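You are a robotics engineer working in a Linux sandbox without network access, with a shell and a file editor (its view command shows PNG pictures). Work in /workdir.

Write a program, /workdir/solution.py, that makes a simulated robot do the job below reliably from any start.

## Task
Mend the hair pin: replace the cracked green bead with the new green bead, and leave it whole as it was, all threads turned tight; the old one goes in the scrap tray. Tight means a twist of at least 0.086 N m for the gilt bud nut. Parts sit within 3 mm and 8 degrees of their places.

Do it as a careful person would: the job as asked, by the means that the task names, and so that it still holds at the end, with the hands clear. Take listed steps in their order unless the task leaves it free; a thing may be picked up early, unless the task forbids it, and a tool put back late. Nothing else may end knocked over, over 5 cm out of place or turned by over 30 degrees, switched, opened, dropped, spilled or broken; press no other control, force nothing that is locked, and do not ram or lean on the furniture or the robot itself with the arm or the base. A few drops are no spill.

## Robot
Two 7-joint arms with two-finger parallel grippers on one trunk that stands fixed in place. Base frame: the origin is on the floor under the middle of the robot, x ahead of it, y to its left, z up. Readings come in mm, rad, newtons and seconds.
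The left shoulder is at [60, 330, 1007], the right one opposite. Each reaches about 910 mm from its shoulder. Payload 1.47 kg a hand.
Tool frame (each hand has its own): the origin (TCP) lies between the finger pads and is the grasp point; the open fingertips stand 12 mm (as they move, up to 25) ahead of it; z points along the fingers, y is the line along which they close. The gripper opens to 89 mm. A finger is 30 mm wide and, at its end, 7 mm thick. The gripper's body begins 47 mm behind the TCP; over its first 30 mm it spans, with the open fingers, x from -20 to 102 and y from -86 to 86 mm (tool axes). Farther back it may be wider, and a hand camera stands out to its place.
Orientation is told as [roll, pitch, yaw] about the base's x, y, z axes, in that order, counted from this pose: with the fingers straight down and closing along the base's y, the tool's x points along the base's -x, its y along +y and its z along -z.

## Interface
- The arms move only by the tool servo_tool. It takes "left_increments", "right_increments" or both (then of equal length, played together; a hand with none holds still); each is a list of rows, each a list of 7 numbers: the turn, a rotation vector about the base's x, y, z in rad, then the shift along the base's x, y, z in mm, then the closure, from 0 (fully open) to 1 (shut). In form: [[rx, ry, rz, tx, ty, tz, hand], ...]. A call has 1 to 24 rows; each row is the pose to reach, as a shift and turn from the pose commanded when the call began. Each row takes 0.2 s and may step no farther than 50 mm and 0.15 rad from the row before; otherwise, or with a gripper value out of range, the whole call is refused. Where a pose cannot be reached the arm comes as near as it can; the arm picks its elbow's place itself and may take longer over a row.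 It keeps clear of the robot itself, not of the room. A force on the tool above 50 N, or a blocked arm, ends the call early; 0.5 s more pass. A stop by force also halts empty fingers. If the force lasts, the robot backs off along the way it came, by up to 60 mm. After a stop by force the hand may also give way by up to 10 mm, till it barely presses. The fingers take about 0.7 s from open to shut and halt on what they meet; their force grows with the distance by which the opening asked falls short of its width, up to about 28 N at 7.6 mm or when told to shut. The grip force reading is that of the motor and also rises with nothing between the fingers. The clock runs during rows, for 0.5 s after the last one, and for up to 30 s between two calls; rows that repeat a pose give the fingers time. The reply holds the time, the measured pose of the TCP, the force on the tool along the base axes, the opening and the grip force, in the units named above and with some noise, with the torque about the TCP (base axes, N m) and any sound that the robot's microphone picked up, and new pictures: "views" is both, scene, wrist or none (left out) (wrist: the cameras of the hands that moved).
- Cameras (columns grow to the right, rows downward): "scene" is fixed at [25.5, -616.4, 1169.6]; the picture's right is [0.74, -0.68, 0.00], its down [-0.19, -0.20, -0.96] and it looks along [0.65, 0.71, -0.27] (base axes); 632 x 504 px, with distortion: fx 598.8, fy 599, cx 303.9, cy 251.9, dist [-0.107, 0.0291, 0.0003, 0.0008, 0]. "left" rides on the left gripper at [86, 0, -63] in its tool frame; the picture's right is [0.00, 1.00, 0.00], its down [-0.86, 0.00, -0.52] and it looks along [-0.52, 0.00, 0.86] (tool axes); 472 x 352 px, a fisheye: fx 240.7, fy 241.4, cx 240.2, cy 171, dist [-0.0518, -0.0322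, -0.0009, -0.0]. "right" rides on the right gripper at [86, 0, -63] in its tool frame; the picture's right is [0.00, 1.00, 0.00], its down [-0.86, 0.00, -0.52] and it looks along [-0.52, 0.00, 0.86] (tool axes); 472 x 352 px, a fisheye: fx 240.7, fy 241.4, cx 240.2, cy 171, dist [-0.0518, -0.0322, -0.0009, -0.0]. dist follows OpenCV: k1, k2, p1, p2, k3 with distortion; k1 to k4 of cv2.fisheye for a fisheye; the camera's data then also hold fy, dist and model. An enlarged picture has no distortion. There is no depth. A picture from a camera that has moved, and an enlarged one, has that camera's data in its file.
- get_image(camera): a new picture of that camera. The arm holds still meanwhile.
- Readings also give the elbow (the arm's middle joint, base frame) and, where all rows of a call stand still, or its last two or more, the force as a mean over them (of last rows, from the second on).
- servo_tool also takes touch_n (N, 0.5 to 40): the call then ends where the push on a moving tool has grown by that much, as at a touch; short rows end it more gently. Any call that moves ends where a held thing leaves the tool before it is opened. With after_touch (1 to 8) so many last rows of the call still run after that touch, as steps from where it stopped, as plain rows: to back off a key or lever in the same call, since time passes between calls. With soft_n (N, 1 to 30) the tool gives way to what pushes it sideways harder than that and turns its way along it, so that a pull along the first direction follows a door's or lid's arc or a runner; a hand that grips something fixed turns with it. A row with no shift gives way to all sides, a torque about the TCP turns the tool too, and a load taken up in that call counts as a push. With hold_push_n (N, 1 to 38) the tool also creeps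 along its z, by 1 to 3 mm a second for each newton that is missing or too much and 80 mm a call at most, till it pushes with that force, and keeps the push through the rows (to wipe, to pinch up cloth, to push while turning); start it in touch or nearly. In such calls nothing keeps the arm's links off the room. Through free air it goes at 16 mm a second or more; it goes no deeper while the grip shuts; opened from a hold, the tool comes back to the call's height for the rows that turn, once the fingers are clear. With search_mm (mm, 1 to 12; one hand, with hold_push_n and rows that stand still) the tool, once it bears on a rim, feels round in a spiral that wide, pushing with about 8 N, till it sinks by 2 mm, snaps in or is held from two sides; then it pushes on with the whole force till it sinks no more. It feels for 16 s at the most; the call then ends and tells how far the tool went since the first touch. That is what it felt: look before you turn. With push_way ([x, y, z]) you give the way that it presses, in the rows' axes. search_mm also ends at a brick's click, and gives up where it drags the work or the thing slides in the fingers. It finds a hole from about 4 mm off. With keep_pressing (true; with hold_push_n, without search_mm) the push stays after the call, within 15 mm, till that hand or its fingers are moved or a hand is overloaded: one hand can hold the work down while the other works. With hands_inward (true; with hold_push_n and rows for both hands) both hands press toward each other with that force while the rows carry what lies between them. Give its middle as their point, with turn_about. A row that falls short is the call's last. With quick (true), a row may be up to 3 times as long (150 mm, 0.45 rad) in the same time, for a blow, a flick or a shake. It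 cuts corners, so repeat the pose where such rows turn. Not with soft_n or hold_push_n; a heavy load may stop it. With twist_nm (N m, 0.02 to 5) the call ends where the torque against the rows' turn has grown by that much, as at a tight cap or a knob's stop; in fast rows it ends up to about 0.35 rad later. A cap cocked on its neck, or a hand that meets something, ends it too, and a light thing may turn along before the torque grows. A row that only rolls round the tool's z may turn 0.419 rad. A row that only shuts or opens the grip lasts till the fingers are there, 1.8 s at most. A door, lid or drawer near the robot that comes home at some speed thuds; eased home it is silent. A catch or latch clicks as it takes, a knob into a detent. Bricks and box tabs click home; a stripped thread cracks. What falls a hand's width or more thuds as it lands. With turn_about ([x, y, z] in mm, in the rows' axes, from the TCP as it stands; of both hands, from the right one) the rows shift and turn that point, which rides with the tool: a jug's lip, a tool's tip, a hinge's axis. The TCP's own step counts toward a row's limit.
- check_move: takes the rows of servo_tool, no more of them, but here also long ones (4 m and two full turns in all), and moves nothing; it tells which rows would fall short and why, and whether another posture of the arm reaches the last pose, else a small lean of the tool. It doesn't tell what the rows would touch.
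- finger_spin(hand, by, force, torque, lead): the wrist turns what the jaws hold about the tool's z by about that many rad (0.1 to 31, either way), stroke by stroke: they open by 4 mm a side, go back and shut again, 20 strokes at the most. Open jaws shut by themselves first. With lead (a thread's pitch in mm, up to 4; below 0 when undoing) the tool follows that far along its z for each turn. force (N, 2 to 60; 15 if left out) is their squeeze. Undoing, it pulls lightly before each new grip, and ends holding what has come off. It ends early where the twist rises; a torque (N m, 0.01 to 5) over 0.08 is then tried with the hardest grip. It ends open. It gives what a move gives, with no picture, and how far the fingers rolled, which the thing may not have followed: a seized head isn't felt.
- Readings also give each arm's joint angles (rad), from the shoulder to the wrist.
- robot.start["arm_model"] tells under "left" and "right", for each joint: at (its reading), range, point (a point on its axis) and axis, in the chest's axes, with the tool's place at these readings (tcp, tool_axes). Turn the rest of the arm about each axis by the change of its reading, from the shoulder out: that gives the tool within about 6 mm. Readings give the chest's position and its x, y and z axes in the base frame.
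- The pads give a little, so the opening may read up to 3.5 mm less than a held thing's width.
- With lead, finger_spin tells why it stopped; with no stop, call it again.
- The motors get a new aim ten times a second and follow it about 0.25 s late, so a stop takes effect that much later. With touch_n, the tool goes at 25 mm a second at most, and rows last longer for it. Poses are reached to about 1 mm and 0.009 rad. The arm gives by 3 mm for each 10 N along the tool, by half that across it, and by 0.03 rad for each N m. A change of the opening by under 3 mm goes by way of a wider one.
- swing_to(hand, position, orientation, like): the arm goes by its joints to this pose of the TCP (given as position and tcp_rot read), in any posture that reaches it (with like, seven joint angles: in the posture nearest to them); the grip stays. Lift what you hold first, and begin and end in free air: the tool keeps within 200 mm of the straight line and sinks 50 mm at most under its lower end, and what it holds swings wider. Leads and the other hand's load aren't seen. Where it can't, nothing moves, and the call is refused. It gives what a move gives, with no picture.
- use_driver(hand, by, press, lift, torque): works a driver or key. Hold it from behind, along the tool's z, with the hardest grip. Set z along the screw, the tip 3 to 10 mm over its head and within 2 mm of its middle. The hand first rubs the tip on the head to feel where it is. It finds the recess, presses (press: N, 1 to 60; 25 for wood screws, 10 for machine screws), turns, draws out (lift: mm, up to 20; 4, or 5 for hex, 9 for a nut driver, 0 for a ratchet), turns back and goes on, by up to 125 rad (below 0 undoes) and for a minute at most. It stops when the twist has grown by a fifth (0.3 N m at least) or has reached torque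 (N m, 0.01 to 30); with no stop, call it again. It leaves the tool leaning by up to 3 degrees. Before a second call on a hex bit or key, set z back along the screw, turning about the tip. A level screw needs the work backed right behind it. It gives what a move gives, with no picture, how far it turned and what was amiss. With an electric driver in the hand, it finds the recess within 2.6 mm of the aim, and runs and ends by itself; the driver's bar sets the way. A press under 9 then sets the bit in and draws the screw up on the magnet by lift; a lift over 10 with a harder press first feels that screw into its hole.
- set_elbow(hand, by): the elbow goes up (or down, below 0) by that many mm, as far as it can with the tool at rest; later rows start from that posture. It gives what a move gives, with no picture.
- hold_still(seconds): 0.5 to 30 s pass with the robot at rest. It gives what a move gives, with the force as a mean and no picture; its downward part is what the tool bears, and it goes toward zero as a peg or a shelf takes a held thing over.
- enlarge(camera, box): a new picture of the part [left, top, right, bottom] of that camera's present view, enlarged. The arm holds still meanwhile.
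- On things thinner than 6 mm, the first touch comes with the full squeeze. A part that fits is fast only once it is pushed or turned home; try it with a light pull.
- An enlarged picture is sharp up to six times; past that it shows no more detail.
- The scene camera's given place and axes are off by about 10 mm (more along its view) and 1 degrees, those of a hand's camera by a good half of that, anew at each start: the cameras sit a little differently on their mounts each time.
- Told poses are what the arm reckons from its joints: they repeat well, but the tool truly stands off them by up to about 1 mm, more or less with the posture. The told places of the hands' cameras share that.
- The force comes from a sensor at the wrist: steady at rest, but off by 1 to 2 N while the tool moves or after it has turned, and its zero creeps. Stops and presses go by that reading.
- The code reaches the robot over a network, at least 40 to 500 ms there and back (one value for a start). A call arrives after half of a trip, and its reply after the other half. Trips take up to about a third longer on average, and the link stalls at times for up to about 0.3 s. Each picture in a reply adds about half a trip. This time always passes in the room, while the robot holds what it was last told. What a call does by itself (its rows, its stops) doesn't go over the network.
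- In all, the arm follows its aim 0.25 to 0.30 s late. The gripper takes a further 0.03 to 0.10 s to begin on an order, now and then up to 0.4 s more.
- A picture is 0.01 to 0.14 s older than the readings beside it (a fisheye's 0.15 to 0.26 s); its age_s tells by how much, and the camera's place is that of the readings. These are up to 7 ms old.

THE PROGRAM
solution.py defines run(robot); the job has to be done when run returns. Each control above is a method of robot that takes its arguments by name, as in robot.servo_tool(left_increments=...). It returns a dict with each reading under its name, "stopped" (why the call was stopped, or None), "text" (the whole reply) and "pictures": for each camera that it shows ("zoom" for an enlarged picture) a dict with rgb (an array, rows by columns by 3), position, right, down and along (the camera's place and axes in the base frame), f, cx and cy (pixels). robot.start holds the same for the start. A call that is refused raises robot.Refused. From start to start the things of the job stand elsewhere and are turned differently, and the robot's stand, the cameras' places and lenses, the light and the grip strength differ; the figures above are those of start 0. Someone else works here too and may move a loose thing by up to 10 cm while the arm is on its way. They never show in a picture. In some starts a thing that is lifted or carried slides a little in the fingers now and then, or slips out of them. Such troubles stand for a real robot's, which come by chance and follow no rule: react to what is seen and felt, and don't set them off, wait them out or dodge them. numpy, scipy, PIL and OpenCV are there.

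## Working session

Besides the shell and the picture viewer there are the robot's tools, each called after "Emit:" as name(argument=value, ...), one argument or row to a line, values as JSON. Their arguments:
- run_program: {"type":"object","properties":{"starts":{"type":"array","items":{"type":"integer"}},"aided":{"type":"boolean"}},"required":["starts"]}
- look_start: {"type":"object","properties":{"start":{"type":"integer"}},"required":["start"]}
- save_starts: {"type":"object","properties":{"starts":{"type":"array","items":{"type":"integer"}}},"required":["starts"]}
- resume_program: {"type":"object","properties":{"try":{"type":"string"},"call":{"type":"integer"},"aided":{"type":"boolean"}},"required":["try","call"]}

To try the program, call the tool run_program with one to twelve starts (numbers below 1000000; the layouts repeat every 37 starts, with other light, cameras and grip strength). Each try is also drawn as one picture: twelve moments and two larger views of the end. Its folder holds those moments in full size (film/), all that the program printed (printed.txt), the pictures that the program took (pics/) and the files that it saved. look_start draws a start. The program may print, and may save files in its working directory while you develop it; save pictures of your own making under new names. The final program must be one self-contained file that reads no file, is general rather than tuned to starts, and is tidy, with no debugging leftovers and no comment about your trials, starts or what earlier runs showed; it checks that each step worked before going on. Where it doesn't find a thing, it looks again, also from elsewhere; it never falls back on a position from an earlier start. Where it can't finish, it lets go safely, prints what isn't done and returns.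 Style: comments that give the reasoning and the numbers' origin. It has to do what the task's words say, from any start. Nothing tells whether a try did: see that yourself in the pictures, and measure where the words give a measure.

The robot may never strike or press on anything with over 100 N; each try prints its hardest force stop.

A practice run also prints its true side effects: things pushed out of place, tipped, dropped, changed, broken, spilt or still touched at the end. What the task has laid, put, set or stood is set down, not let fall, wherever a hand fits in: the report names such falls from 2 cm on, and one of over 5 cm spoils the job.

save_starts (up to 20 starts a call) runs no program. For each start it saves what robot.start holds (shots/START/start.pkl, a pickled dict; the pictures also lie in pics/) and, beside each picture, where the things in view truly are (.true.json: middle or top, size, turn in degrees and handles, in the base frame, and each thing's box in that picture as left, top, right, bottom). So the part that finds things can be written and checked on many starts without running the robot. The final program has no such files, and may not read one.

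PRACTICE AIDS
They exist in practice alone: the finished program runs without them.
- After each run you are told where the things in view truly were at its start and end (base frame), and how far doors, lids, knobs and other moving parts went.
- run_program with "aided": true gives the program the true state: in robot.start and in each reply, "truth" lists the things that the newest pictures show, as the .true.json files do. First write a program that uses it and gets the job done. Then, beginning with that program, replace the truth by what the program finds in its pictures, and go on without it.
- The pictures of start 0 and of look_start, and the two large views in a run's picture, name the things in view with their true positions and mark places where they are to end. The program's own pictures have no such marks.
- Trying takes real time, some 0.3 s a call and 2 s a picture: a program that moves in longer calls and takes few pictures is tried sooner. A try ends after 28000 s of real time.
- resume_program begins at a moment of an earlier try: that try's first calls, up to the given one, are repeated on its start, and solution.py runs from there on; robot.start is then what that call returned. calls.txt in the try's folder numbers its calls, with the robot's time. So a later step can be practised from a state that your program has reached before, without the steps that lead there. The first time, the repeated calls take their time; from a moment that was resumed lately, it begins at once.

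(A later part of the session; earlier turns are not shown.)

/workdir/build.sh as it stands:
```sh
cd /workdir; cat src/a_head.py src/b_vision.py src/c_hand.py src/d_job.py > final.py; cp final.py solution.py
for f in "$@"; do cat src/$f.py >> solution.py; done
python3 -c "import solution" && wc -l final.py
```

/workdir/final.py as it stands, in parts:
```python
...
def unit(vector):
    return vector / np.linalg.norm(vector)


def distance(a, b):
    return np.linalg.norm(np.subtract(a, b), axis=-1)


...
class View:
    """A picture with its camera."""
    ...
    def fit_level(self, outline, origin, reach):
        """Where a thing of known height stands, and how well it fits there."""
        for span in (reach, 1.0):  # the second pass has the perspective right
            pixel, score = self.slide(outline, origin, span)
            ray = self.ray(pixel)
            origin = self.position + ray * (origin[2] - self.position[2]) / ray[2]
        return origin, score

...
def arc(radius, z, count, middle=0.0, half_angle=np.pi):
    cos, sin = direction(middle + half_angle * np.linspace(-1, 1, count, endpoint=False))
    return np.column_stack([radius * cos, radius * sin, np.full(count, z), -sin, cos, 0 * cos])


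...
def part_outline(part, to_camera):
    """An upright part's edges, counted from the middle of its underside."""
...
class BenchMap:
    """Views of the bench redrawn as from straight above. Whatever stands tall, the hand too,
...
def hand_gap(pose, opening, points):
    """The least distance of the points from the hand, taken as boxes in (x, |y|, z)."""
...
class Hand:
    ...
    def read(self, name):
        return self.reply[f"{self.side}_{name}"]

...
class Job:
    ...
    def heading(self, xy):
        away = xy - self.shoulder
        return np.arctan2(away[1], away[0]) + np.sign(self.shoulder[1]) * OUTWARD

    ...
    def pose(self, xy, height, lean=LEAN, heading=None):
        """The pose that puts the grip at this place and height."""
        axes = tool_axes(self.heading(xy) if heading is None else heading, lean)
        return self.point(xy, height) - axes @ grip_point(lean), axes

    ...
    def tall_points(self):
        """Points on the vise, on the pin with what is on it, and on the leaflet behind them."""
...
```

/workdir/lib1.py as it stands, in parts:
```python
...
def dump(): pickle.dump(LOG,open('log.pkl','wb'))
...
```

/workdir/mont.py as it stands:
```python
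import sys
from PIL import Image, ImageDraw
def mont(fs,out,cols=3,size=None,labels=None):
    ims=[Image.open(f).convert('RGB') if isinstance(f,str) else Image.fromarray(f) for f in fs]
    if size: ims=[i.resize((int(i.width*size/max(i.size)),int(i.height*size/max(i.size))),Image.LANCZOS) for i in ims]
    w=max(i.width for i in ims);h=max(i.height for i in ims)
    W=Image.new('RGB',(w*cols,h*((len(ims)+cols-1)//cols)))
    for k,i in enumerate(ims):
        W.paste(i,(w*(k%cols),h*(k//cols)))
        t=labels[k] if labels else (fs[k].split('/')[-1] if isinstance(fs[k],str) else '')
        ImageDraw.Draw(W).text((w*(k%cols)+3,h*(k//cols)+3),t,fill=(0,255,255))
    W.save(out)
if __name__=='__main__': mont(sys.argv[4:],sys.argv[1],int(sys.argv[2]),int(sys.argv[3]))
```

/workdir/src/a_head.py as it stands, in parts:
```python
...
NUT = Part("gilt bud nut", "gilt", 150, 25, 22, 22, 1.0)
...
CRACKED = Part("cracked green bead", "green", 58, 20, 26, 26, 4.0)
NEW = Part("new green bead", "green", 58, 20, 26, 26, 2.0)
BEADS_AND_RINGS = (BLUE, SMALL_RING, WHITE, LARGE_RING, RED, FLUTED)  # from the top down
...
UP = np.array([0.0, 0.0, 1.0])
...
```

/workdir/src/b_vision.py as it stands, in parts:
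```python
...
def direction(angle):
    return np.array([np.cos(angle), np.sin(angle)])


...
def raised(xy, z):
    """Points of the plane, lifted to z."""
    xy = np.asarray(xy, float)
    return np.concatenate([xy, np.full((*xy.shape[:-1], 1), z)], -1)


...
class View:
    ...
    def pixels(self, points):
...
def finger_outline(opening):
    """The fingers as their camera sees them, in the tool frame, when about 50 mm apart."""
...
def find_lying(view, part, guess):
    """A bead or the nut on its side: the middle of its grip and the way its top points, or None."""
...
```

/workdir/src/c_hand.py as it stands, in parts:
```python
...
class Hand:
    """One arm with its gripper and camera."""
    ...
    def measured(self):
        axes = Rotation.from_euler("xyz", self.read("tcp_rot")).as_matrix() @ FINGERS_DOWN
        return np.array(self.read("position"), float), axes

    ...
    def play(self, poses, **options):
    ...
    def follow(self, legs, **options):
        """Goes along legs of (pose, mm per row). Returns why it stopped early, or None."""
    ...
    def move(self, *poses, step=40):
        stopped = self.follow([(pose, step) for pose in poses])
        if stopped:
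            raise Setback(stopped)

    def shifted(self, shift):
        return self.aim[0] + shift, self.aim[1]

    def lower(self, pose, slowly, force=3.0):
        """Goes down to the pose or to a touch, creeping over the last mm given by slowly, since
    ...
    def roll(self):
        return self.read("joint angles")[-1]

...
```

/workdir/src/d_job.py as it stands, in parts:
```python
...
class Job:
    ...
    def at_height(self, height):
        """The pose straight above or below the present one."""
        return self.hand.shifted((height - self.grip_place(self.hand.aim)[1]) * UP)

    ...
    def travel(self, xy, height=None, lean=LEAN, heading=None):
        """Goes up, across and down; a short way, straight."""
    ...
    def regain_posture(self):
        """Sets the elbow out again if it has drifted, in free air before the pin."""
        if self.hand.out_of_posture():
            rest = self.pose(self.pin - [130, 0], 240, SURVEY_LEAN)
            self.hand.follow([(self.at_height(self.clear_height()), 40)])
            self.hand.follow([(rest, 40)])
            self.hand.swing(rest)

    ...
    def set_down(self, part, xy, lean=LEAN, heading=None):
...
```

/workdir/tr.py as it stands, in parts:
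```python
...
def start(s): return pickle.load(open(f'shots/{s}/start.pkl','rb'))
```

View /workdir/runs/009_start37/film.png

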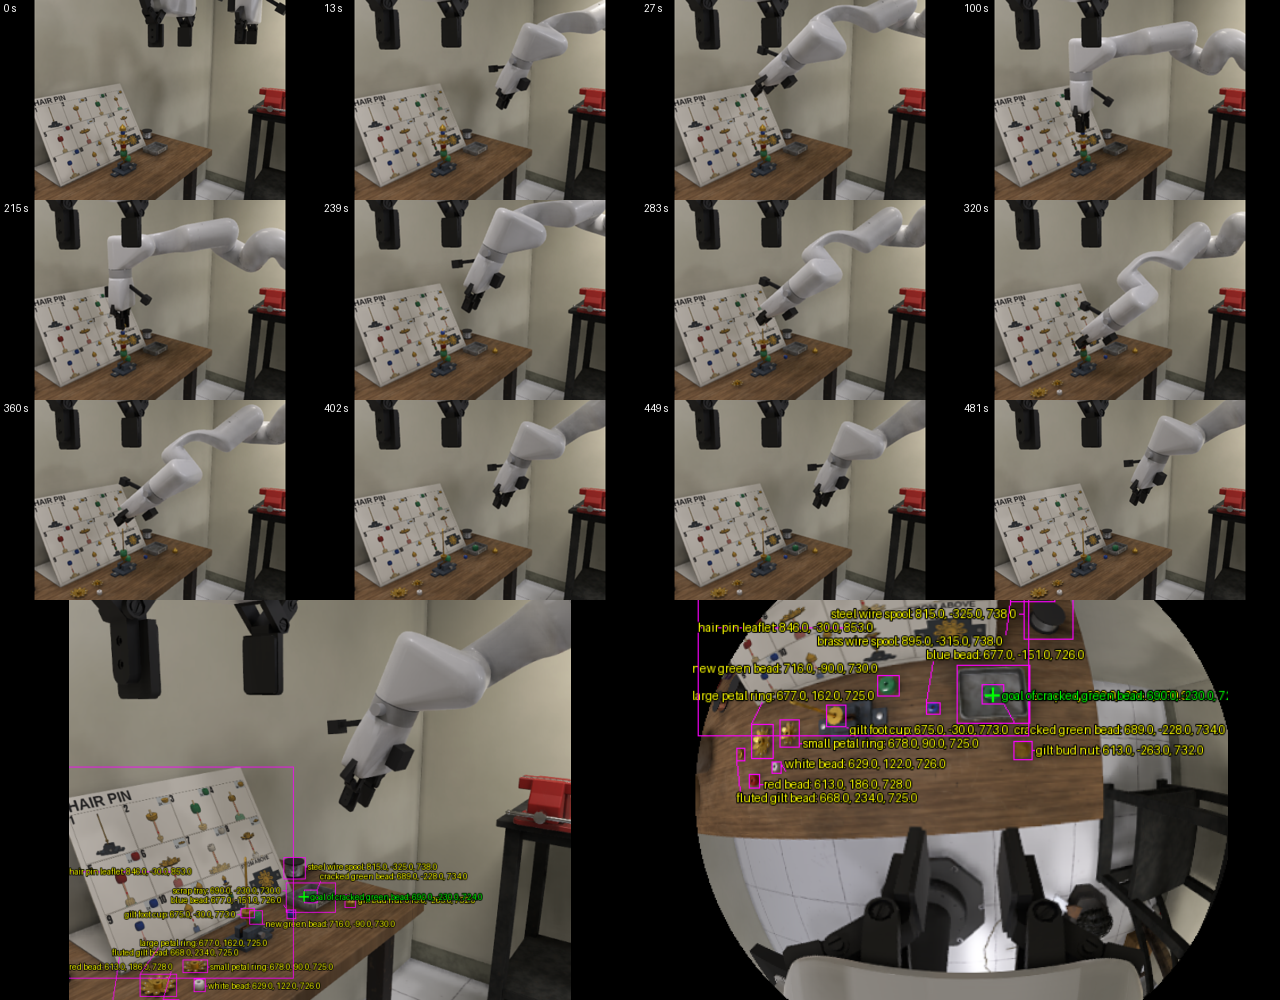

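```bash
cd /workdir && cat > rv.py <<'EOF'
import pickle, numpy as np
import final as F
def views(run):
    out=[]
    for n,d in pickle.load(open(f'runs/{run}/views.pkl','rb')):
        v=F.View.__new__(F.View); v.__dict__.update(d); v.edge_maps={}; out.append((n,v))
    return out
EOF
cat > t1.py <<'EOF'
import numpy as np, final as F, rv
V=dict(rv.views('009_start37')); print([n for n in V if 105<n<125])
j=F.Job(None); j.pin=np.array([675.,-30.4]); j.level=720.; j.shoulder=np.array([60.,-330]); j.tray=np.array([689,-228.]); j.stack=[]
j.bench=F.BenchMap([V[n] for n in V if 110<n<=116],j.pin,j.level)
xy=np.array([717.,-90.5]); tall=j.tall_points()
isp=F.distance(tall[:,:2],j.pin)<30
print(tall[~isp][np.argsort(F.distance(tall[~isp][:,:2],xy))[:8]])
for sw in range(-20,61,10):
    h=j.heading(xy)-np.radians(sw); p=j.pose(xy,2,F.LEAN,h)
    print(sw,np.degrees(h).round(),F.hand_gap(p,36,tall[isp]).round(1),F.hand_gap(p,36,tall[~isp]).round(1))
from mont import mont
import inspect; print(inspect.getsource(mont))
EOF
python3 t1.py
```

```text
[110, 112, 114, 116, 118, 120, 122, 124]
[[ 757.          -94.4         730.39230485]
 [ 757.          -86.4         730.39230485]
 [ 757.         -102.4         730.39230485]
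 [ 757.          -78.4         730.39230485]
 [ 757.         -110.4         730.39230485]
 [ 757.          -70.4         730.39230485]
 [ 765.          -94.4         744.24871131]
 [ 765.          -86.4         744.24871131]]
-20 18.0 0.0 19.3
-10 8.0 0.0 22.3
0 -2.0 0.0 24.3
10 -12.0 0.0 21.0
20 -22.0 0.0 18.4
30 -32.0 0.0 16.1
40 -42.0 0.0 14.5
50 -52.0 0.0 13.2
60 -62.0 0.0 12.6
def mont(fs,out,cols=3,size=None,labels=None):
    ims=[Image.open(f).convert('RGB') if isinstance(f,str) else Image.fromarray(f) for f in fs]
    if size: ims=[i.resize((int(i.width*size/max(i.size)),int(i.height*size/max(i.size))),Image.LANCZOS) for i in ims]
    w=max(i.width for i in ims);h=max(i.height for i in ims)
    W=Image.new('RGB',(w*cols,h*((len(ims)+cols-1)//cols)))
    for k,i in enumerate(ims):
        W.paste(i,(w*(k%cols),h*(k//cols)))
        t=labels[k] if labels else (fs[k].split('/')[-1] if isinstance(fs[k],str) else '')
        ImageDraw.Draw(W).text((w*(k%cols)+3,h*(k//cols)+3),t,fill=(0,255,255))
    W.save(out)
```

```bash
cd /workdir && python3 -c "
import rv, cv2, numpy as np
V=rv.views('009_start46')
ims=[]
for n,v in V:
    if n in (212,217,225,233,238,244,249,263,268,280,285):
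        im=cv2.resize(v.rgb,(320,320)).copy(); cv2.putText(im,str(n),(5,20),0,0.6,(255,255,0),2); ims.append(im)
while len(ims)%4: ims.append(ims[0]*0)
cv2.imwrite('pics/n46.png',np.vstack([np.hstack(ims[i:i+4]) for i in range(0,len(ims),4)])[...,::-1])
"
```

```text
(no output)
```

View /workdir/pics/n46.png

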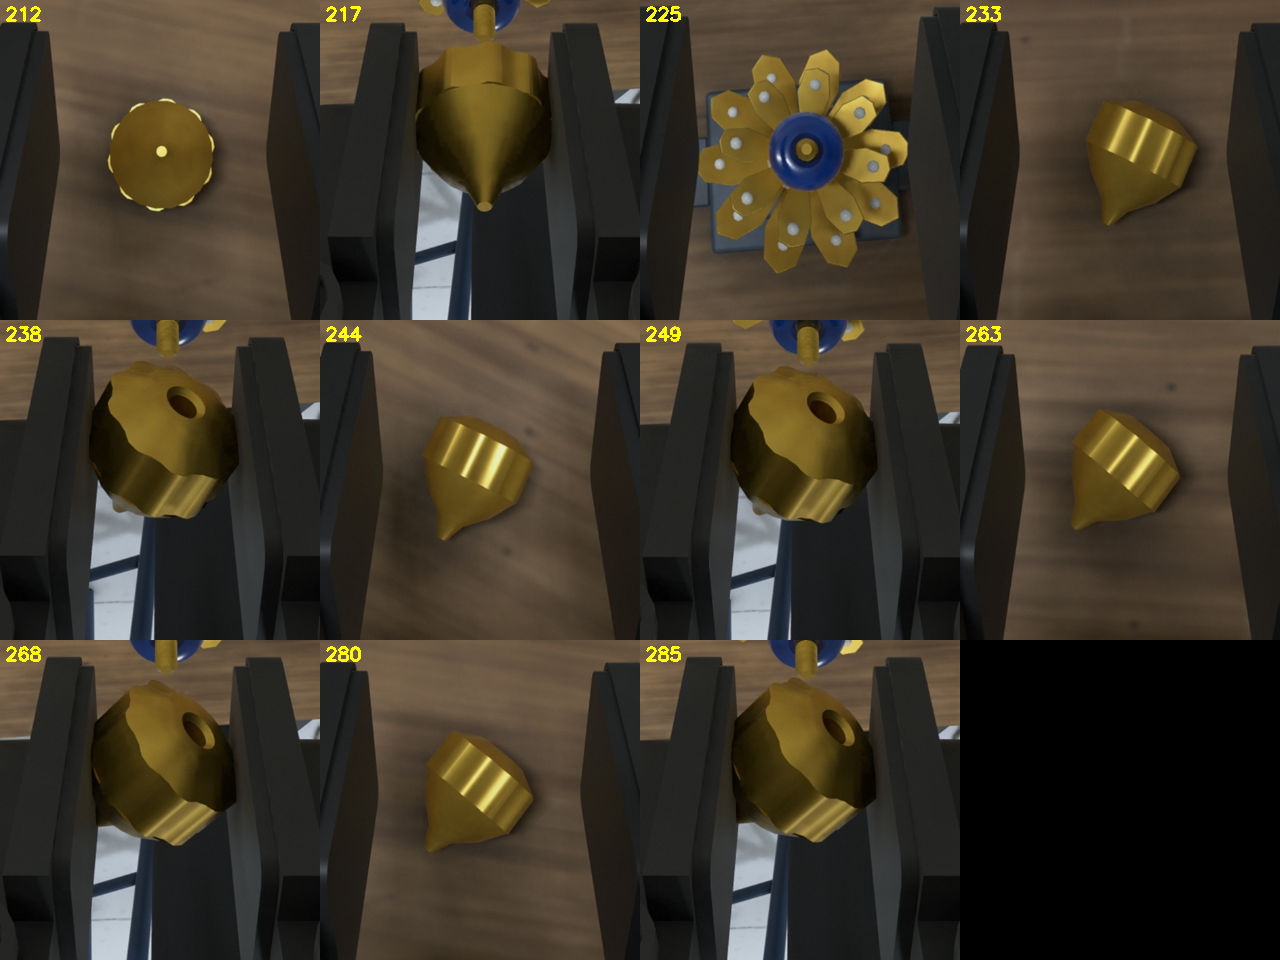

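```bash
cd /workdir && for d in runs/00[789]_*; do [ -f $d/trace.txt ] || continue; echo $d; grep -A3 "seen_in_hand(gilt bud nut) ->" $d/trace.txt | grep "seen_in\|lower\|spin" | sed 's/stopped in.*//; s/<a>//' | cut -c1-150; done; grep -h "spin(-1)" runs/009*/trace.txt | cut -c1-160
```

```text
runs/008_start37
runs/008_start38
205 546s seen_in_hand(gilt bud nut) -> [1.25, 0.18] 
207 550s lower(([673.56, 119.51, 895.72] )) -> 5.48 ([674.7, 119.1, 901.2] F [0.3, 0.2, 0.8] 21.60 
210 700s spin(1) -> (38.92 the twist at the wrist rose to the torque asked for) ([674.3, 119.2, 898.7] F [0.2, 0.2, 0.0] 32.80 the twist at the wrist 
runs/008_start39
205 546s seen_in_hand(gilt bud nut) -> [0.3, -0.6] 
207 551s lower(([674.5, 20.77, 896.12] )) -> 4.38 ([674.7, 19.9, 900.5] F [0.9, -1.1, 1.6] 21.70 
210 702s spin(1) -> (38.96 the twist at the wrist rose to the torque asked for) ([675.1, 19.9, 896.2] F [-1.2, -0.1, 1.7] 32.90 the twist at the wrist
runs/008_start62
runs/009_start37
runs/009_start40
217 663s seen_in_hand(gilt bud nut) -> [-1.86, -0.48] 
219 668s lower(([675.62, 19.44, 897.0] )) -> 7.20 ([675.7, 19.2, 904.2] F [-0.2, 0.0, 0.3] 21.80 
222 834s spin(1) -> (41.91 the twist at the wrist rose to the torque asked for) ([674.7, 18.7, 900.2] F [0.1, 0.1, 0.4] 32.60 the twist at the wrist r
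runs/009_start41
219 619s seen_in_hand(gilt bud nut) -> [0.93, -0.45] 
221 624s lower(([673.83, 19.79, 896.52] )) -> 4.38 ([674.3, 19.8, 900.9] F [0.6, 0.0, 0.0] 21.60 
224 775s spin(1) -> (38.57 the twist at the wrist rose to the torque asked for) ([675.3, 19.9, 897.6] F [0.1, 0.2, 0.2] 33.30 the twist at the wrist r
runs/009_start42
217 577s seen_in_hand(gilt bud nut) -> [-0.46, -0.05] 
219 582s lower(([675.26, 19.97, 896.8] )) -> 6.40 ([674.8, 19.8, 903.2] F [-2.2, -1.6, -0.5] 21.60 
222 742s spin(1) -> (41.94 the twist at the wrist rose to the torque asked for) ([674.9, 19.4, 900.6] F [-0.4, 0.0, 0.2] 32.70 the twist at the wrist 
runs/009_start43
runs/009_start44
233 588s seen_in_hand(gilt bud nut) -> [0.28, 0.03] 
235 592s lower(([675.58, 21.1, 896.28] )) -> 4.12 ([674.9, 20.2, 900.4] F [-0.9, -2.1, 0.7] 21.60 
238 744s spin(1) -> (38.96 the twist at the wrist rose to the torque asked for) ([675.4, 19.8, 893.4] F [-0.3, -0.4, 0.0] 32.80 the twist at the wrist
runs/009_start45
288 679s seen_in_hand(gilt bud nut) -> [-0.73, 1.38] 
290 684s lower(([676.42, 119.79, 895.38] )) -> 7.32 ([676.2, 120.1, 902.7] F [-0.6, -0.5, 0.2] 21.60 
293 848s spin(1) -> (42.34 the twist at the wrist rose to the torque asked for) ([674.7, 119.9, 896.1] F [0.1, 0.1, 0.1] 32.80 the twist at the wrist 
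runs/009_start46
217 576s seen_in_hand(gilt bud nut) -> [0.02, -0.35] 
219 580s lower(([674.57, 21.01, 896.68] )) -> 5.62 ([674.8, 20.2, 902.3] F [2.4, -2.2, -0.6] 21.60 
220 600s spin(1) -> (3.32 the grip shut on nothing) ([673.9, 22.2, 903.6] F [0.2, 0.4, 1.4] 0.00 the grip shut on nothing)
runs/009_start47
226 562s seen_in_hand(gilt bud nut) -> [-0.66, 0.29] 
228 566s lower(([675.05, -80.73, 896.0] )) -> 6.20 ([674.9, -80.2, 902.2] F [-0.8, 0.5, -0.2] 22.10 
231 728s spin(1) -> (41.05 the twist at the wrist rose to the torque asked for) ([674.5, -80.3, 897.5] F [0.0, -0.4, 0.1] 33.60 the twist at the wrist
runs/009_start48
215 554s seen_in_hand(gilt bud nut) -> [0.39, -0.31] 
217 559s lower(([674.16, 20.65, 896.43] )) -> 4.37 ([674.2, 19.7, 900.8] F [-0.1, 0.0, 0.4] 21.80 
220 710s spin(1) -> (38.59 the twist at the wrist rose to the torque asked for) ([675.0, 19.6, 897.0] F [-0.1, -0.2, 0.5] 33.30 the twist at the wrist
25 215s spin(-1) -> (41.02 it has come off its thread and is still held) ([674.9, -30.2, 905.0] F [0.1, 0.0, -0.6] 21.50 it has come off its thread and is still
25 228s spin(-1) -> (40.14 it has come off its thread and is still held) ([674.4, 18.8, 906.4] F [-0.2, 0.0, 0.7] 21.80 it has come off its thread and is still 
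25 222s spin(-1) -> (40.14 it has come off its thread and is still held) ([674.8, 20.3, 904.9] F [0.1, -0.4, 0.0] 21.60 it has come off its thread and is still 
25 217s spin(-1) -> (40.14 it has come off its thread and is still held) ([675.0, 19.4, 906.3] F [-1.1, 1.7, -0.1] 21.60 it has come off its thread and is still
25 216s spin(-1) -> (37.87 it has come off its thread and is still held) ([675.2, -80.5, 904.9] F [-1.6, 0.4, -1.8] 22.00 it has come off its thread and is stil
25 218s spin(-1) -> (40.14 it has come off its thread and is still held) ([675.1, 19.9, 905.1] F [0.4, -0.1, 0.0] 21.60 it has come off its thread and is still 
25 215s spin(-1) -> (40.14 it has come off its thread and is still held) ([675.1, 120.3, 907.2] F [-0.4, 3.4, 2.0] 21.60 it has come off its thread and is still
25 215s spin(-1) -> (40.14 it has come off its thread and is still held) ([674.6, 20.5, 905.4] F [0.2, 0.3, -0.2] 21.60 it has come off its thread and is still 
25 203s spin(-1) -> (37.87 it has come off its thread and is still held) ([674.0, -80.0, 905.3] F [-0.3, -1.7, 2.1] 22.10 it has come off its thread and is stil
25 216s spin(-1) -> (40.14 it has come off its thread and is still held) ([674.7, 19.4, 905.4] F [-0.2, -1.4, -0.3] 21.80 it has come off its thread and is stil
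```

```bash
cd /workdir && for s in 44 45 47; do echo == $s; cat runs/009_start$s/printed.txt; grep "!!" runs/009_start$s/trace.txt | cut -c1-100 | head; grep "locate\|find_lying" runs/009_start$s/trace.txt | cut -c1-120; done
```

```text
== 44
The hair pin is mended, and the cracked bead is in the scrap tray.
111 388s locate(new green bead) -> ([577.79, 40.44] None) 
126 415s locate(fluted gilt bead) -> ([621.02, 300.96] None) 
140 442s find_lying(red bead [677.81, 277.2, 719.78]) -> None 
150 454s locate(red bead) -> ([662.14, 201.75] None) 
164 480s locate(large petal ring) -> ([614.85, -202.51] None) 
178 503s locate(white bead) -> ([613.76, -138.65] None) 
192 526s locate(small petal ring) -> ([661.75, -90.56] None) 
206 547s locate(blue bead) -> ([677.41, 150.05] None) 
228 578s locate(gilt bud nut) -> ([628.97, 237.87] None) 
== 45
Trying again, as the large petal ring is not to be found.
Trying again, as the large petal ring is not to be found.
Trying again, as the large petal ring is not to be found.
The hair pin is mended, and the cracked bead is in the scrap tray.
113 392s locate(new green bead) -> ([600.23, 151.81] None) 
128 420s locate(fluted gilt bead) -> ([612.67, -142.57] None) 
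142 448s locate(red bead) -> ([613.13, 359.92] None) 
160 480s find_lying(large petal ring [677.85, 336.77, 718.88]) -> None 
172 497s locate(large petal ring) RAISED the large petal ring is not to be found
174 502s find_lying(large petal ring [677.85, 336.77, 718.88]) -> None 
186 517s locate(large petal ring) RAISED the large petal ring is not to be found
188 522s find_lying(large petal ring [677.85, 336.77, 718.88]) -> None 
202 542s locate(large petal ring) RAISED the large petal ring is not to be found
204 546s find_lying(large petal ring [677.85, 336.77, 718.88]) -> None 
220 570s locate(large petal ring) -> ([738.62, 386.8] None) 
241 604s locate(white bead) -> ([613.75, -78.75] None) 
255 625s locate(small petal ring) -> ([677.05, 1.02] None) 
269 647s locate(blue bead) -> ([676.87, 240.75] None) 
283 669s locate(gilt bud nut) -> ([629.85, 297.27] None) 
== 47
The hair pin is mended, and the cracked bead is in the scrap tray.
114 374s locate(new green bead) -> ([619.67, 71.38] None) 
129 402s locate(fluted gilt bead) -> ([612.26, -289.25] None) 
143 428s locate(red bead) -> ([628.97, 142.95] None) 
157 452s find_lying(large petal ring [676.52, -264.95, 719.5]) -> None 
165 463s locate(large petal ring) -> ([676.34, -318.22] None) 
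179 487s locate(white bead) -> ([677.19, 103.72] None) 
193 510s locate(small petal ring) -> ([676.91, 39.72] None) 
207 531s locate(blue bead) -> ([675.92, -200.47] None) 
221 552s locate(gilt bud nut) -> ([627.45, -232.22] None) 
```

```bash
cd /workdir && grep "calibrate\|tilt_camera\|measure_pin\|find_things\|tray\|free_spot" runs/009_start46/trace.txt | head -16 | cut -c1-170; cat e4.py | head -30; python3 -c "
import pickle; s=pickle.load(open('shots/0/start.pkl','rb')); print(s.keys()); print(s['arm_model']['left']['range'], s['arm_model']['right']['range'])"
```

```text
5 11s calibrate_on_fingers() -> True [88.36, -0.18, -66.27]
11 17s tray() -> [688.0, -178.0] 
11 17s find_things() -> None ([674.0, 22.0] 718.00 [-0.06, -0.04, -0.05])
11 17s free_spot(blue bead) -> [660.0, 126.0] 
17 29s tilt_camera([0.01, -0.01, 0.0]) -> None [0.23, 0.51, 0.28]
17 29s measure_pin() -> None ([674.59, 20.74] 720.18 [-0.06, -0.04, -0.05])
27 221s free_spot(gilt bud nut) -> [628.59, 228.74] 
40 246s free_spot(blue bead) -> [676.59, 140.74] 
50 264s free_spot(small petal ring) -> [660.59, -91.26] 
60 282s free_spot(white bead) -> [612.59, -139.26] 
70 303s free_spot(large petal ring) -> [612.59, -203.26] 
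80 325s free_spot(red bead) -> [620.59, 292.74] 
91 349s free_spot(fluted gilt bead) -> [620.59, -275.26] 
104 378s tray() -> [690.59, -177.26] 
238 626s free_spot(gilt bud nut) -> [620.59, 364.74] 
249 650s free_spot(gilt bud nut) -> [628.59, 428.74] 
TILT=np.radians(50); CORNER=np.array([-15,0,25.5])
def run(robot):
    try: run_(robot)
    finally: dump()
def run_(robot):
    T={t['name']:t for t in robot.start['truth']}; keep('start',robot.start)
    pin=np.array(T['gilt bud nut']['centre'][:2])
    side='left' if pin[1]>0 else 'right'; sg=1 if side=='left' else -1
    o=Arm(robot,'right' if sg>0 else 'left'); o.go([330,-sg*330,1170])
    a=Arm(robot,side)
    head=np.radians(-20*sg); R=tool(head,TILT); V=tool(head,0)
    def at(xy,z,R=R): return np.array([xy[0],xy[1],z])-R@CORNER
    a.swing(at([pin[0]-120,pin[1]],1000),R); print(a.last[side+'_joint angles'])
    for dy in (190,-190,0):
        a.go(at([pin[0]-150,pin[1]+sg*dy],925),w=3); a.pic('survey'); print(a.last[side+'_joint angles'],a.last[side+'_elbow'])
    a.go(w=50); a.zoom(a.p+a.R@[0,0,15],88,'fingers')
    a.go(at(pin,912),w=50); a.zoom(a.p+a.R@[0,0,15],88,'fingers'); a.zoom([*pin,880],40,'nut top')
dict_keys(['stopped', 'text', 'time_s', 'left_position', 'left_tcp_rot', 'left_contact_force', 'left_torque', 'left_opening', 'left_finger_force', 'left_joint angles', 'left_elbow', 'right_position', 'right_tcp_rot', 'right_contact_force', 'right_torque', 'right_opening', 'right_finger_force', 'right_joint angles', 'right_elbow', 'chest position', 'chest axes', 'pictures', 'arm_model'])
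[[-3.05433, 3.05433], [-2.02458, 2.05949], [-3.05433, 3.05433], [-0.05236, 3.15905], [-3.05433, 3.05433], [-1.65806, 3.10669], [-3.05433, 3.05433]] [[-3.05433, 3.05433], [-2.02458, 2.05949], [-3.05433, 3.05433], [-0.05236, 3.15905], [-3.05433, 3.05433], [-1.65806, 3.10669], [-3.05433, 3.05433]]
```

```bash
cd /workdir && cat > t2.py <<'EOF'
import rv, cv2, numpy as np, final as F
V=dict(rv.views('009_start46'))
ims=[]
for n,c in ((233,(561,104.4)),(244,(620,366.7)),(263,(620.8,133.4))):
    v=V[n]; g=np.r_[c,720.18]
    r=F.find_lying(v,F.NUT,g); print(r, np.degrees(r[1]), v.position)
    a=r[1]; s=np.arange(-20,22,0.1)
    P=r[0]+s[:,None,None]*F.direction(a)+s[None,:,None]*F.direction(a+np.pi/2)
    px=v.pixels(F.raised(P,731.2)).astype(np.float32)
    im=cv2.remap(v.rgb,px,None,1)
    for k in range(0,420,50):
        im[k,::4]=255; im[::4,k]=255
    ims.append(im)
cv2.imwrite('pics/nutside.png',np.hstack(ims)[...,::-1])
EOF
python3 t2.py
```

```text
(array([564.51815395, 101.96294203]), np.float64(2.670353755551324)) 153.0 [557.94610903 105.85530893 898.86142317]
(array([623.34621581, 367.81937055]), np.float64(-3.141592653589793)) -180.0 [617.08823223 363.5743606  898.1710625 ]
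(array([623.48560004, 132.22167244]), np.float64(2.5132741228718345)) 144.0 [615.78129115 132.43302511 898.18750227]
```

View /workdir/pics/nutside.png

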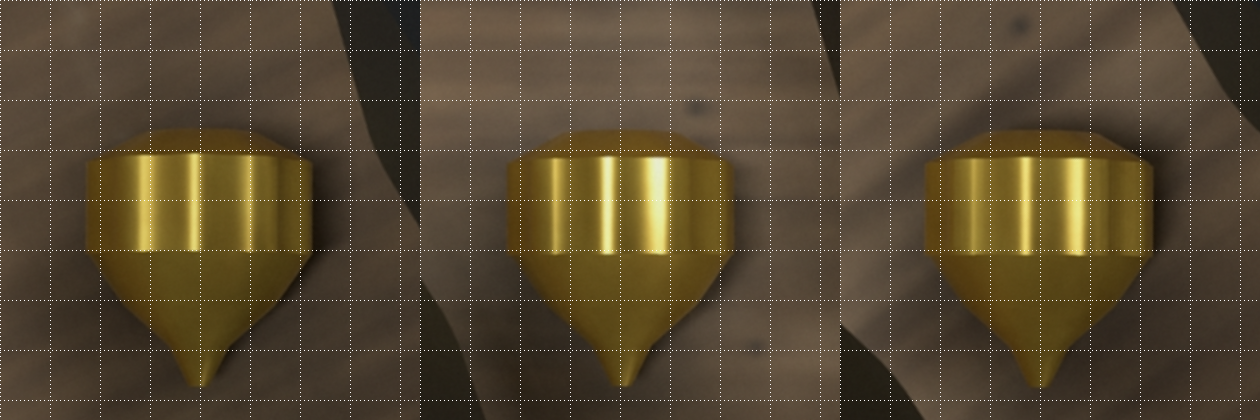

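```bash
cd /workdir && cat > t3.py <<'EOF'
import rv, re, glob, numpy as np, final as F
from final import arc, unit, line
def new(to_camera, H=25.3, RIM=12.1, LOW=3.2):
    tip = arc(1.0, H, 30)
    if unit(to_camera)[2] > 0.9:
        return np.vstack([tip, arc(10.9, RIM, 70)])
    facing = np.arctan2(to_camera[1], to_camera[0])
    return np.vstack([tip, arc(10.9, RIM, 50, facing, 2.2), arc(11.1, LOW, 30, facing, 1.0)])
for d in sorted(glob.glob('runs/00[89]_*')):
    run=d[5:]; V=dict(rv.views(run)); L=open(d+'/trace.txt').read().split('\n')
    for i,l in enumerate(L):
        m=re.match(r'(\d+) \d+s fit_level\(<a> (\[.*?\]) (\d+)\)',l)
        if not m: continue
        nxt=next(x for x in L[i+1:] if 'fit_level' not in x and 'free_h' not in x and 'find_ly' not in x)
        if 'nut' not in nxt and 'tilt_c' not in nxt: continue
        n=int(m[1]); g=np.array(eval(m[2])); v=V[n]
        o=v.fit_level(F.part_outline(F.NUT,v.position-g),g,int(m[3])); b=v.fit_level(new(v.position-g),g,int(m[3]))
        print(run[4:],n,nxt.split()[2][:12],(o[0]-g)[:2].round(1),round(o[1],2),(b[0]-g)[:2].round(1),round(b[1],2))
EOF
python3 t3.py | sort -k3,3 -s
```

```text
start37 32 locate(gilt [12.3  9. ] 0.08 [12.3  9. ] 0.09
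start37 40 locate(gilt [-1.9 -0.7] 0.55 [-1.9 -0.7] 0.56
start38 200 locate(gilt [-0.1  0.8] 0.65 [-0.1  0.8] 0.64
start39 200 locate(gilt [-0.6  0.4] 0.64 [-0.7  0.3] 0.62
start62 201 locate(gilt [-0.4  0.3] 0.6 [-0.4  0.3] 0.6
start40 212 locate(gilt [-0.3 -0. ] 0.69 [-0.3 -0. ] 0.68
start41 214 locate(gilt [0.1 0.2] 0.69 [-0.   0.1] 0.66
start42 212 locate(gilt [-1.3 -0.1] 0.65 [-1.3 -0.1] 0.64
start44 228 locate(gilt [-1.1  0.7] 0.66 [-1.2  0.6] 0.62
start45 283 locate(gilt [-0.1  0.3] 0.66 [-0.2  0.1] 0.65
start46 212 locate(gilt [-0.6  0.1] 0.62 [-0.6  0.1] 0.6
start46 233 locate(gilt [-1.6 -2.3] 0.23 [-1.6 -2.3] 0.23
start46 244 locate(gilt [-1.   1.4] 0.24 [-1.   1.4] 0.24
start46 263 locate(gilt [0.3 0.4] 0.23 [0.3 0.4] 0.23
start46 280 locate(gilt [-0.   1.1] 0.24 [-2.9 -0.6] 0.25
start47 221 locate(gilt [-0.9 -0.1] 0.57 [-0.9 -0.1] 0.57
start48 210 locate(gilt [-0.6  0.7] 0.63 [-0.6  0.7] 0.62
start38 205 seen_in_hand [1.2 0.5] 0.3 [1.5 0.3] 0.34
start39 205 seen_in_hand [0.2 0.1] 0.39 [0.5 0.2] 0.43
start40 217 seen_in_hand [-1.7 -0.1] 0.39 [-1.4 -0.2] 0.44
start41 219 seen_in_hand [ 0.4 -0.3] 0.38 [ 0.7 -0.3] 0.44
start42 217 seen_in_hand [0.4 0.4] 0.32 [0.6 0.4] 0.38
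start44 233 seen_in_hand [-0.1  0.2] 0.4 [0.2 0.2] 0.44
start45 288 seen_in_hand [-1.5 -0.2] 0.38 [-1.2 -0.2] 0.46
start46 217 seen_in_hand [ 0.  -0.1] 0.4 [ 0.2 -0.1] 0.43
start46 238 seen_in_hand [ 8.  -3.2] 0.13 [-0.5  4. ] 0.16
start46 249 seen_in_hand [3.8 0. ] 0.16 [-3.   0.7] 0.13
start46 268 seen_in_hand [ 3.3 -0.4] 0.19 [ 3.7 -0.4] 0.2
start46 285 seen_in_hand [ 3.4 -0.3] 0.17 [ 3.8 -0.3] 0.18
start47 226 seen_in_hand [-0.5 -0.2] 0.44 [-0.2 -0.3] 0.46
start48 215 seen_in_hand [ 0.4 -0.3] 0.41 [ 0.7 -0.4] 0.46
start37 19 seen_on_pin( [-0.   0.1] 0.43 [-0.   0.1] 0.43
start38 19 seen_on_pin( [-0.1 -0.3] 0.45 [-0.1 -0.3] 0.45
start38 215 seen_on_pin( [-0.6 -0.8] 0.46 [-0.6 -0.8] 0.47
start39 19 seen_on_pin( [-0.1  0.3] 0.56 [-0.1  0.3] 0.55
start39 215 seen_on_pin( [-0.5 -0.9] 0.56 [-0.5 -1.1] 0.55
start62 19 seen_on_pin( [-0.1  0.2] 0.55 [-0.1  0.2] 0.53
start37 19 seen_on_pin( [0.1 0.3] 0.46 [0.1 0.3] 0.46
start40 19 seen_on_pin( [ 0.2 -0.2] 0.54 [ 0.2 -0.2] 0.53
start40 230 seen_on_pin( [-0.   0.1] 0.53 [0.1 0.1] 0.54
start41 19 seen_on_pin( [-0.1 -0.1] 0.53 [-0.  0.] 0.52
start41 232 seen_on_pin( [0.3 0.2] 0.5 [0.3 0.2] 0.5
start42 19 seen_on_pin( [-0.3 -0.4] 0.58 [-0.3 -0.4] 0.58
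start42 230 seen_on_pin( [-0.1 -0.1] 0.55 [-0.1 -0.1] 0.56
start43 19 seen_on_pin( [-0.1  0.1] 0.5 [-0.1  0.3] 0.49
start44 19 seen_on_pin( [-0.2 -0.3] 0.54 [-0.2 -0.3] 0.53
start44 246 seen_on_pin( [0.4 0.2] 0.53 [0.3 0.2] 0.52
start45 19 seen_on_pin( [-0.4 -0.2] 0.46 [-0.4 -0.2] 0.43
start45 301 seen_on_pin( [-0.5 -0.4] 0.47 [-0.5 -0.4] 0.47
start46 19 seen_on_pin( [ 0.1 -0.4] 0.5 [ 0.1 -0.3] 0.5
start46 225 seen_on_pin( [-0.2 -0.7] 0.16 [-0.2 -0.9] 0.15
start46 225 seen_on_pin( [-0.3 -0.8] 0.16 [-0.3 -0.8] 0.16
start47 19 seen_on_pin( [-0.1  1.1] 0.51 [-0.1  1.1] 0.51
start47 239 seen_on_pin( [ 0.3 -0.4] 0.51 [ 0.3 -0.4] 0.52
start48 19 seen_on_pin( [ 0.4 -0.3] 0.44 [ 0.4 -0.3] 0.42
start48 228 seen_on_pin( [ 0.8 -0. ] 0.48 [ 0.8 -0. ] 0.47
start37 15 tilt_camera( [0.2 1. ] 0.45 [0.2 1. ] 0.44
start37 17 tilt_camera( [-0.4  0.1] 0.56 [-0.4  0.1] 0.56
start38 15 tilt_camera( [0.1 0.2] 0.46 [0.1 0.2] 0.44
start38 17 tilt_camera( [-0.7  1.1] 0.55 [-0.7  1.1] 0.52
start39 15 tilt_camera( [-0.7 -0.4] 0.52 [-0.7 -0.4] 0.51
start39 17 tilt_camera( [0.3 0.1] 0.65 [0.3 0.1] 0.65
start62 15 tilt_camera( [0.8 0.6] 0.5 [0.8 0.6] 0.49
start62 17 tilt_camera( [0.  0.7] 0.62 [-0.1  0.7] 0.6
start37 15 tilt_camera( [ 0.3 -1.2] 0.42 [ 0.1 -1.4] 0.42
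start37 17 tilt_camera( [-0.5 -2. ] 0.57 [-0.5 -2. ] 0.55
start40 15 tilt_camera( [-1.2 -2.9] 0.48 [-1. -3.] 0.48
start40 17 tilt_camera( [-1.8 -4.2] 0.58 [-1.8 -4.2] 0.59
start41 15 tilt_camera( [ 0.  -2.2] 0.5 [ 0.  -2.2] 0.5
start41 17 tilt_camera( [ 0.5 -2.4] 0.61 [ 0.4 -2.4] 0.59
start42 15 tilt_camera( [-2.  -0.9] 0.56 [-2.  -0.9] 0.54
start42 17 tilt_camera( [-2.6 -0.4] 0.68 [-2.7 -0.5] 0.67
start43 15 tilt_camera( [ 0.8 -1. ] 0.46 [ 0.8 -1. ] 0.45
start43 17 tilt_camera( [ 1.  -0.7] 0.58 [ 1.  -0.7] 0.57
start44 15 tilt_camera( [-0.1 -0.5] 0.48 [ 0.1 -0.6] 0.47
start44 17 tilt_camera( [-0.2  0.5] 0.64 [-0.2  0.5] 0.62
start45 15 tilt_camera( [-0.1 -2.7] 0.42 [-0.1 -2.7] 0.42
start45 17 tilt_camera( [-0.3 -3.1] 0.56 [-0.3 -3.1] 0.54
start46 15 tilt_camera( [-0.6 -2. ] 0.48 [-0.6 -2. ] 0.48
start46 17 tilt_camera( [ 0.2 -1.5] 0.55 [ 0.2 -1.5] 0.55
start47 15 tilt_camera( [-0.3 -3.2] 0.47 [-0.3 -3.2] 0.47
start47 17 tilt_camera( [ 0.1 -4. ] 0.56 [ 0.1 -4. ] 0.55
start48 15 tilt_camera( [-0.4 -2.3] 0.41 [-0.2 -2.4] 0.4
start48 17 tilt_camera( [-0.9 -1.8] 0.51 [-0.8 -1.8] 0.48
```

```bash
cd /workdir && cat > src/z_res.py <<'EOF'


# ---- resume support
def restore(robot, side, pin, level, cast, place, turn, tray, places={}, stack=(), undone_by=40.0, carried=None):
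    st = robot.start
    r = robot.get_image(camera=side)
    st.update(r)
    st.setdefault('arm_model', {side: dict(axis=[[0, 0, 1 if side == 'right' else -1]], tool_axes=np.eye(3))})
    j = Job(robot); h = j.hand = Hand(robot, side)
    j.shoulder = np.array([60.0, 330.0 if side == 'left' else -330.0])
    j.pin, j.level, j.cast, j.tray = np.array(pin, float), level, np.array(cast, float), np.array(tray, float)
    T = Rotation.from_rotvec(np.radians(turn)).as_matrix(); f = finger_outline(50)[:, :3].mean(0)
    h.camera_place = f + T @ (np.array(place) - f); h.camera_turn = T
    h.opening = 0 if carried else h.read('opening')
    j.stack = list(stack); j.places = {p: j.pin for p in (NUT, *BEADS_AND_RINGS, CRACKED, NEW)}
    j.places.update({p: np.array(x, float) for p, x in places.items()}); j.undone_by = undone_by; j.carried = carried
    return j
def truth(robot, name, cam='scene'):
    for t in robot.get_image(camera=cam)['truth']:
        if t['name'] == name: return t['centre'], t['tilt'], t['yaw']
S46 = ('left', [674.59, 20.74], 720.18, [-0.06, -0.04, -0.05], [88.36, -0.18, -66.27], [0.23, 0.51, 0.28], [690.59, -177.26])
EOF
cat > src/x1.py <<'EOF'
def _run(robot):
    j = restore(robot, *S46, stack=(*BEADS_AND_RINGS, NEW), carried=NUT); h = j.hand
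    def show(w): print(w, np.round(h.read('position'), 1), 'F', h.read('contact_force'), 'T', h.read('torque'), 'J7', h.roll(), h.read('opening'), (h.reply['stopped'] or '')[:90])
    show('start'); print(truth(robot, NUT.name))
    base = h.aim; r0 = h.roll()
    for off in ([0, 0.35], [0, -0.7], [1.5, 0], [0, 2]):
        h.move((base[0] + [*off, 0], base[1]))
        print('off', off, h.lower(j.at_height(NUT.seat + NUT.lift), slowly=25)); show('touch'); print(truth(robot, NUT.name))
        h.play([h.aim] * 5, hold_push_n=4); h.aim = h.measured(); show('pushed'); print(truth(robot, NUT.name))
        p, R = h.aim
        h.play([(p, R @ Rotation.from_euler('z', a).as_matrix()) for a in np.linspace(0, 3, 21)[1:]], hold_push_n=4); h.aim = h.measured(); show('rolled'); print(truth(robot, NUT.name))
        p, R = h.aim
        h.follow([(h.shifted(5 * UP), 1.0)], touch_n=7); show('pulled'); print(truth(robot, NUT.name))
        h.play([(p + a / 6.28 * UP, R @ Rotation.from_euler('z', -a).as_matrix()) for a in np.linspace(0, 3.1, 22)])
        p, R = h.aim
        h.play([(p + a / 6.28 * UP, R @ Rotation.from_euler('z', -a).as_matrix()) for a in np.linspace(0, 1.5, 11)])
        h.follow([(h.shifted(12 * UP), 1.5)], touch_n=7); show('off')
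        if h.reply['stopped']: break
        h.move(base)
EOF
sh build.sh z_dev z_res x1
```

```text
1057 final.py
```

Emit:
resume_program(
  try="009_start46",
  call=217,
  aided=true,
)

```text
start 46: the program ran to its end; ended at 685 s after 54 calls; force stops 0; side effects: pin bud is still touched; picture: runs/010_start46/film.png
truly, at the start (base frame, mm): gilt foot cup middle [675.0, 20.0, 773.0], turned -90.0 degrees; new green bead middle [673.0, 319.0, 730.0], turned -165.0 degrees; fluted gilt bead middle [675.0, 20.0, 803.0], turned -90.0 degrees; red bead middle [675.0, 20.0, 816.0], turned -90.0 degrees; large petal ring middle [675.0, 20.0, 829.0], turned -90.0 degrees; white bead middle [675.0, 20.0, 841.0], turned -90.0 degrees; small petal ring middle [675.0, 20.0, 852.0], turned -90.0 degrees; blue bead middle [675.0, 20.0, 864.0], turned -90.0 degrees; gilt bud nut middle [675.0, 20.0, 882.0], turned -90.0 degrees; cracked green bead middle [675.0, 20.0, 788.0], turned -90.0 degrees; pin scrap top [690.0, -180.0, 724.0], turned -90.0 degrees
truly, at the end (base frame, mm): gilt foot cup middle [675.0, 20.0, 773.0], turned -89.0 degrees; new green bead middle [675.0, 20.0, 788.0], turned 159.0 degrees; fluted gilt bead middle [675.0, 20.0, 803.0], turned -86.0 degrees; red bead middle [675.0, 20.0, 816.0], turned -89.0 degrees; large petal ring middle [675.0, 20.0, 829.0], turned -90.0 degrees; white bead middle [675.0, 20.0, 841.0], turned -89.0 degrees; small petal ring middle [675.0, 20.0, 852.0], turned -89.0 degrees; blue bead middle [675.0, 20.0, 864.0], turned -90.0 degrees; gilt bud nut middle [674.0, 22.0, 904.0], turned -81.0 degrees; cracked green bead middle [691.0, -177.0, 734.0], turned -98.0 degrees;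 pin scrap top [690.0, -180.0, 724.0], turned -90.0 degrees; hair pin leaflet middle [847.0, 25.0, 853.0], turned -91.0 degrees; scrap tray middle [690.0, -180.0, 730.0], turned -90.0 degrees; iron wire spool middle [815.0, 310.0, 738.0], turned -90.0 degrees; steel wire spool middle [815.0, -275.0, 738.0], turned -90.0 degrees; brass wire spool middle [895.0, -265.0, 738.0], turned -90.0 degrees
truly, parts that move: vice screw bar turns from 0 (shut) to 200 (open) degrees: 0 at the start, 0 to 0 on the way, 0 at the end
1.8] F [4.4, -3.8, -0.4] T [-0.06, 0.02, 0.02] J7 0.637 21.6 
([675.0, 20.0, 886.0], 0, -84.0)
rolled [675.   20.1 900.9] F [1.4, -3.6, 3.3] T [0.06, -0.03, 0.01] J7 -2.302 21.6 
([675.0, 20.0, 886.0], 0, 105.0)
pulled [675.   20.  900.9] F [3.6, -4.3, -2.1] T [-0.04, -0.06, 0.02] J7 -2.302 21.6 
([675.0, 20.0, 886.0], 0, 105.0)
off [674.1  21.6 912. ] F [0.3, -0.2, -0.5] T [0.03, 0.05, -0.01] J7 2.122 21.6 
off [0, -0.7] 4.420108217869597
touch [674.8  20.  901.1] F [-0.1, -0.7, 0.5] T [0.01, -0.02, -0.01] J7 0.592 21.6 stopped in row 14 (left hand): the force on the tool changed by as much as was asked; the 
([675.0, 20.0, 886.0], 0, -83.0)
pushed [674.7  20.1 901.1] F [1.7, -1.3, 4.6] T [0.01, 0.06, 0.0] J7 0.593 21.6 
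([675.0, 20.0, 886.0], 0, -83.0)
rolled [675.   20.3 900.1] F [1.2, -1.8, 3.2] T [-0.02, -0.08, 0.03] J7 -2.328 21.6 
([675.0, 20.0, 886.0], 0, 106.0)
pulled [675.   20.2 900.2] F [4.4, -3.8, -3.2] T [-0.01, -0.09, 0.02] J7 -2.33 21.6 
([675.0, 20.0, 886.0], 0, 106.0)
off [674.3  20.2 910.7] F [-0.2, 0.4, -0.4] T [-0.06, -0.02, 0.0] J7 2.061 21.6 
off [1.5, 0] 7.020227010730991
touch [675.3  20.1 903.7] F [-0.5, -0.3, 0.5] T [-0.01, 0.02, 0.0] J7 0.541 21.6 stopped in row 13 (left hand): the force on the tool changed by as much as was asked; the 
([676.0, 20.0, 890.0], 1, -82.0)
pushed [675.4  20.3 903.7] F [-2.6, -1.4, 3.8] T [-0.01, 0.11, -0.01] J7 0.541 21.6 
([676.0, 20.0, 890.0], 1, -82.0)
rolled [675.1  20.  900.1] F [-3.5, -1.7, 3.8] T [-0.01, 0.07, 0.02] J7 -2.349 21.6 
([675.0, 20.0, 886.0], 0, 106.0)
pulled [675.1  20.  900.1] F [-0.5, -2.7, -2.3] T [-0.08, -0.05, 0.0] J7 -2.349 21.6 
([675.0, 20.0, 886.0], 0, 106.0)
off [676.2  21.2 911.1] F [0.3, -0.5, -0.7] T [0.07, 0.04, 0.01] J7 2.03 21.6 
off [0, 2] 8.32010816889408
touch [675.4  23.8 905. ] F [0.1, 0.1, 0.7] T [-0.01, 0.0, 0.0] J7 0.503 21.6 stopped in row 13 (left hand): the force on the tool changed by as much as was asked; the 
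([676.0, 24.0, 891.0], 1, -82.0)
pushed [675.8  23.6 904.9] F [-1.0, 0.4, 3.9] T [0.02, 0.01, 0.0] J7 0.504 21.6 
([676.0, 23.0, 891.0], 1, -82.0)
rolled [675.4  20.  900.2] F [0.5, -4.7, 3.4] T [-0.09, -0.07, 0.03] J7 -2.379 21.6 
([675.0, 20.0, 886.0], 0, 107.0)
pulled [675.4  20.  900.2] F [0.7, -0.7, 0.2] T [-0.02, 0.07, 0.0] J7 -2.381 21.6 stopped in row 6 (left hand): the force on the tool changed by as much as was asked; the c
([675.0, 20.0, 886.0], 0, 107.0)
off [674.7  20.1 913.2] F [-0.7, 0.3, 0.1] T [-0.05, -0.09, 0.0] J7 1.988 21.6
```

```bash
cd /workdir && grep -h roll_to runs/009*/trace.txt | cut -c1-100 | head -20; cat > src/x2.py <<'EOF'
def _run(robot):
    j = restore(robot, *S46, stack=(*BEADS_AND_RINGS, NEW), carried=NUT); h = j.hand
    j.set_down(NUT, np.array([628., 228]), 0.0)
    j.regain_posture(); h.opening = 36
    out = []
    for hd in (47, -43):
        j.travel(np.array([540., -40]), 230, 0.0, np.radians(hd))
        v = View(robot.get_image(camera='scene')['pictures']['scene']); u, w = v.pixels(h.aim[0] + 70 * UP)
        z = robot.enlarge(camera='scene', box=[int(u - 100), int(w - 90), int(u + 100), int(w + 90)])['pictures']['zoom']
        out.append((h.measured(), z))
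    _pk.dump(out, open('grip.pkl', 'wb'))
EOF
sh build.sh z_dev z_res x2
```

```text
28 224s roll_to(0.69) -> None (0.46 0.89 -0.02 0.87 0.01 1.40 0.53)
27 234s roll_to(0.67) -> None (0.46 0.90 0.02 0.84 0.00 1.40 0.77)
225 841s roll_to(0.61) -> None (0.48 0.91 -0.03 0.83 0.03 1.40 0.58)
27 228s roll_to(0.67) -> None (0.46 0.88 0.02 0.90 -0.00 1.36 0.77)
227 781s roll_to(0.64) -> None (0.48 0.88 -0.04 0.89 0.03 1.36 0.62)
27 222s roll_to(0.67) -> None (0.47 0.89 0.01 0.87 -0.01 1.38 0.78)
225 748s roll_to(0.62) -> None (0.48 0.88 -0.03 0.89 0.02 1.36 0.58)
28 225s roll_to(0.73) -> None (0.39 0.75 -0.00 1.10 0.01 1.29 0.53)
27 223s roll_to(0.68) -> None (0.47 0.88 0.01 0.89 -0.01 1.36 0.78)
241 751s roll_to(0.59) -> None (0.47 0.90 -0.01 0.86 0.01 1.39 0.50)
27 221s roll_to(0.75) -> None (0.34 0.68 -0.02 1.22 0.02 1.24 0.87)
296 853s roll_to(0.79) -> None (0.36 0.70 -0.06 1.19 0.04 1.27 0.73)
27 221s roll_to(0.67) -> None (0.45 0.90 0.02 0.85 0.00 1.39 0.78)
223 604s roll_to(0.64) -> None (0.23 0.95 0.53 0.85 -0.43 1.44 0.62)
28 211s roll_to(0.74) -> None (0.39 0.74 -0.00 1.13 0.01 1.27 0.54)
234 734s roll_to(0.68) -> None (0.36 0.74 0.04 1.12 -0.02 1.28 0.63)
27 222s roll_to(0.67) -> None (0.47 0.89 0.01 0.87 -0.01 1.38 0.77)
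223 714s roll_to(0.65) -> None (0.48 0.88 -0.04 0.89 0.04 1.36 0.63)
1057 final.py
```

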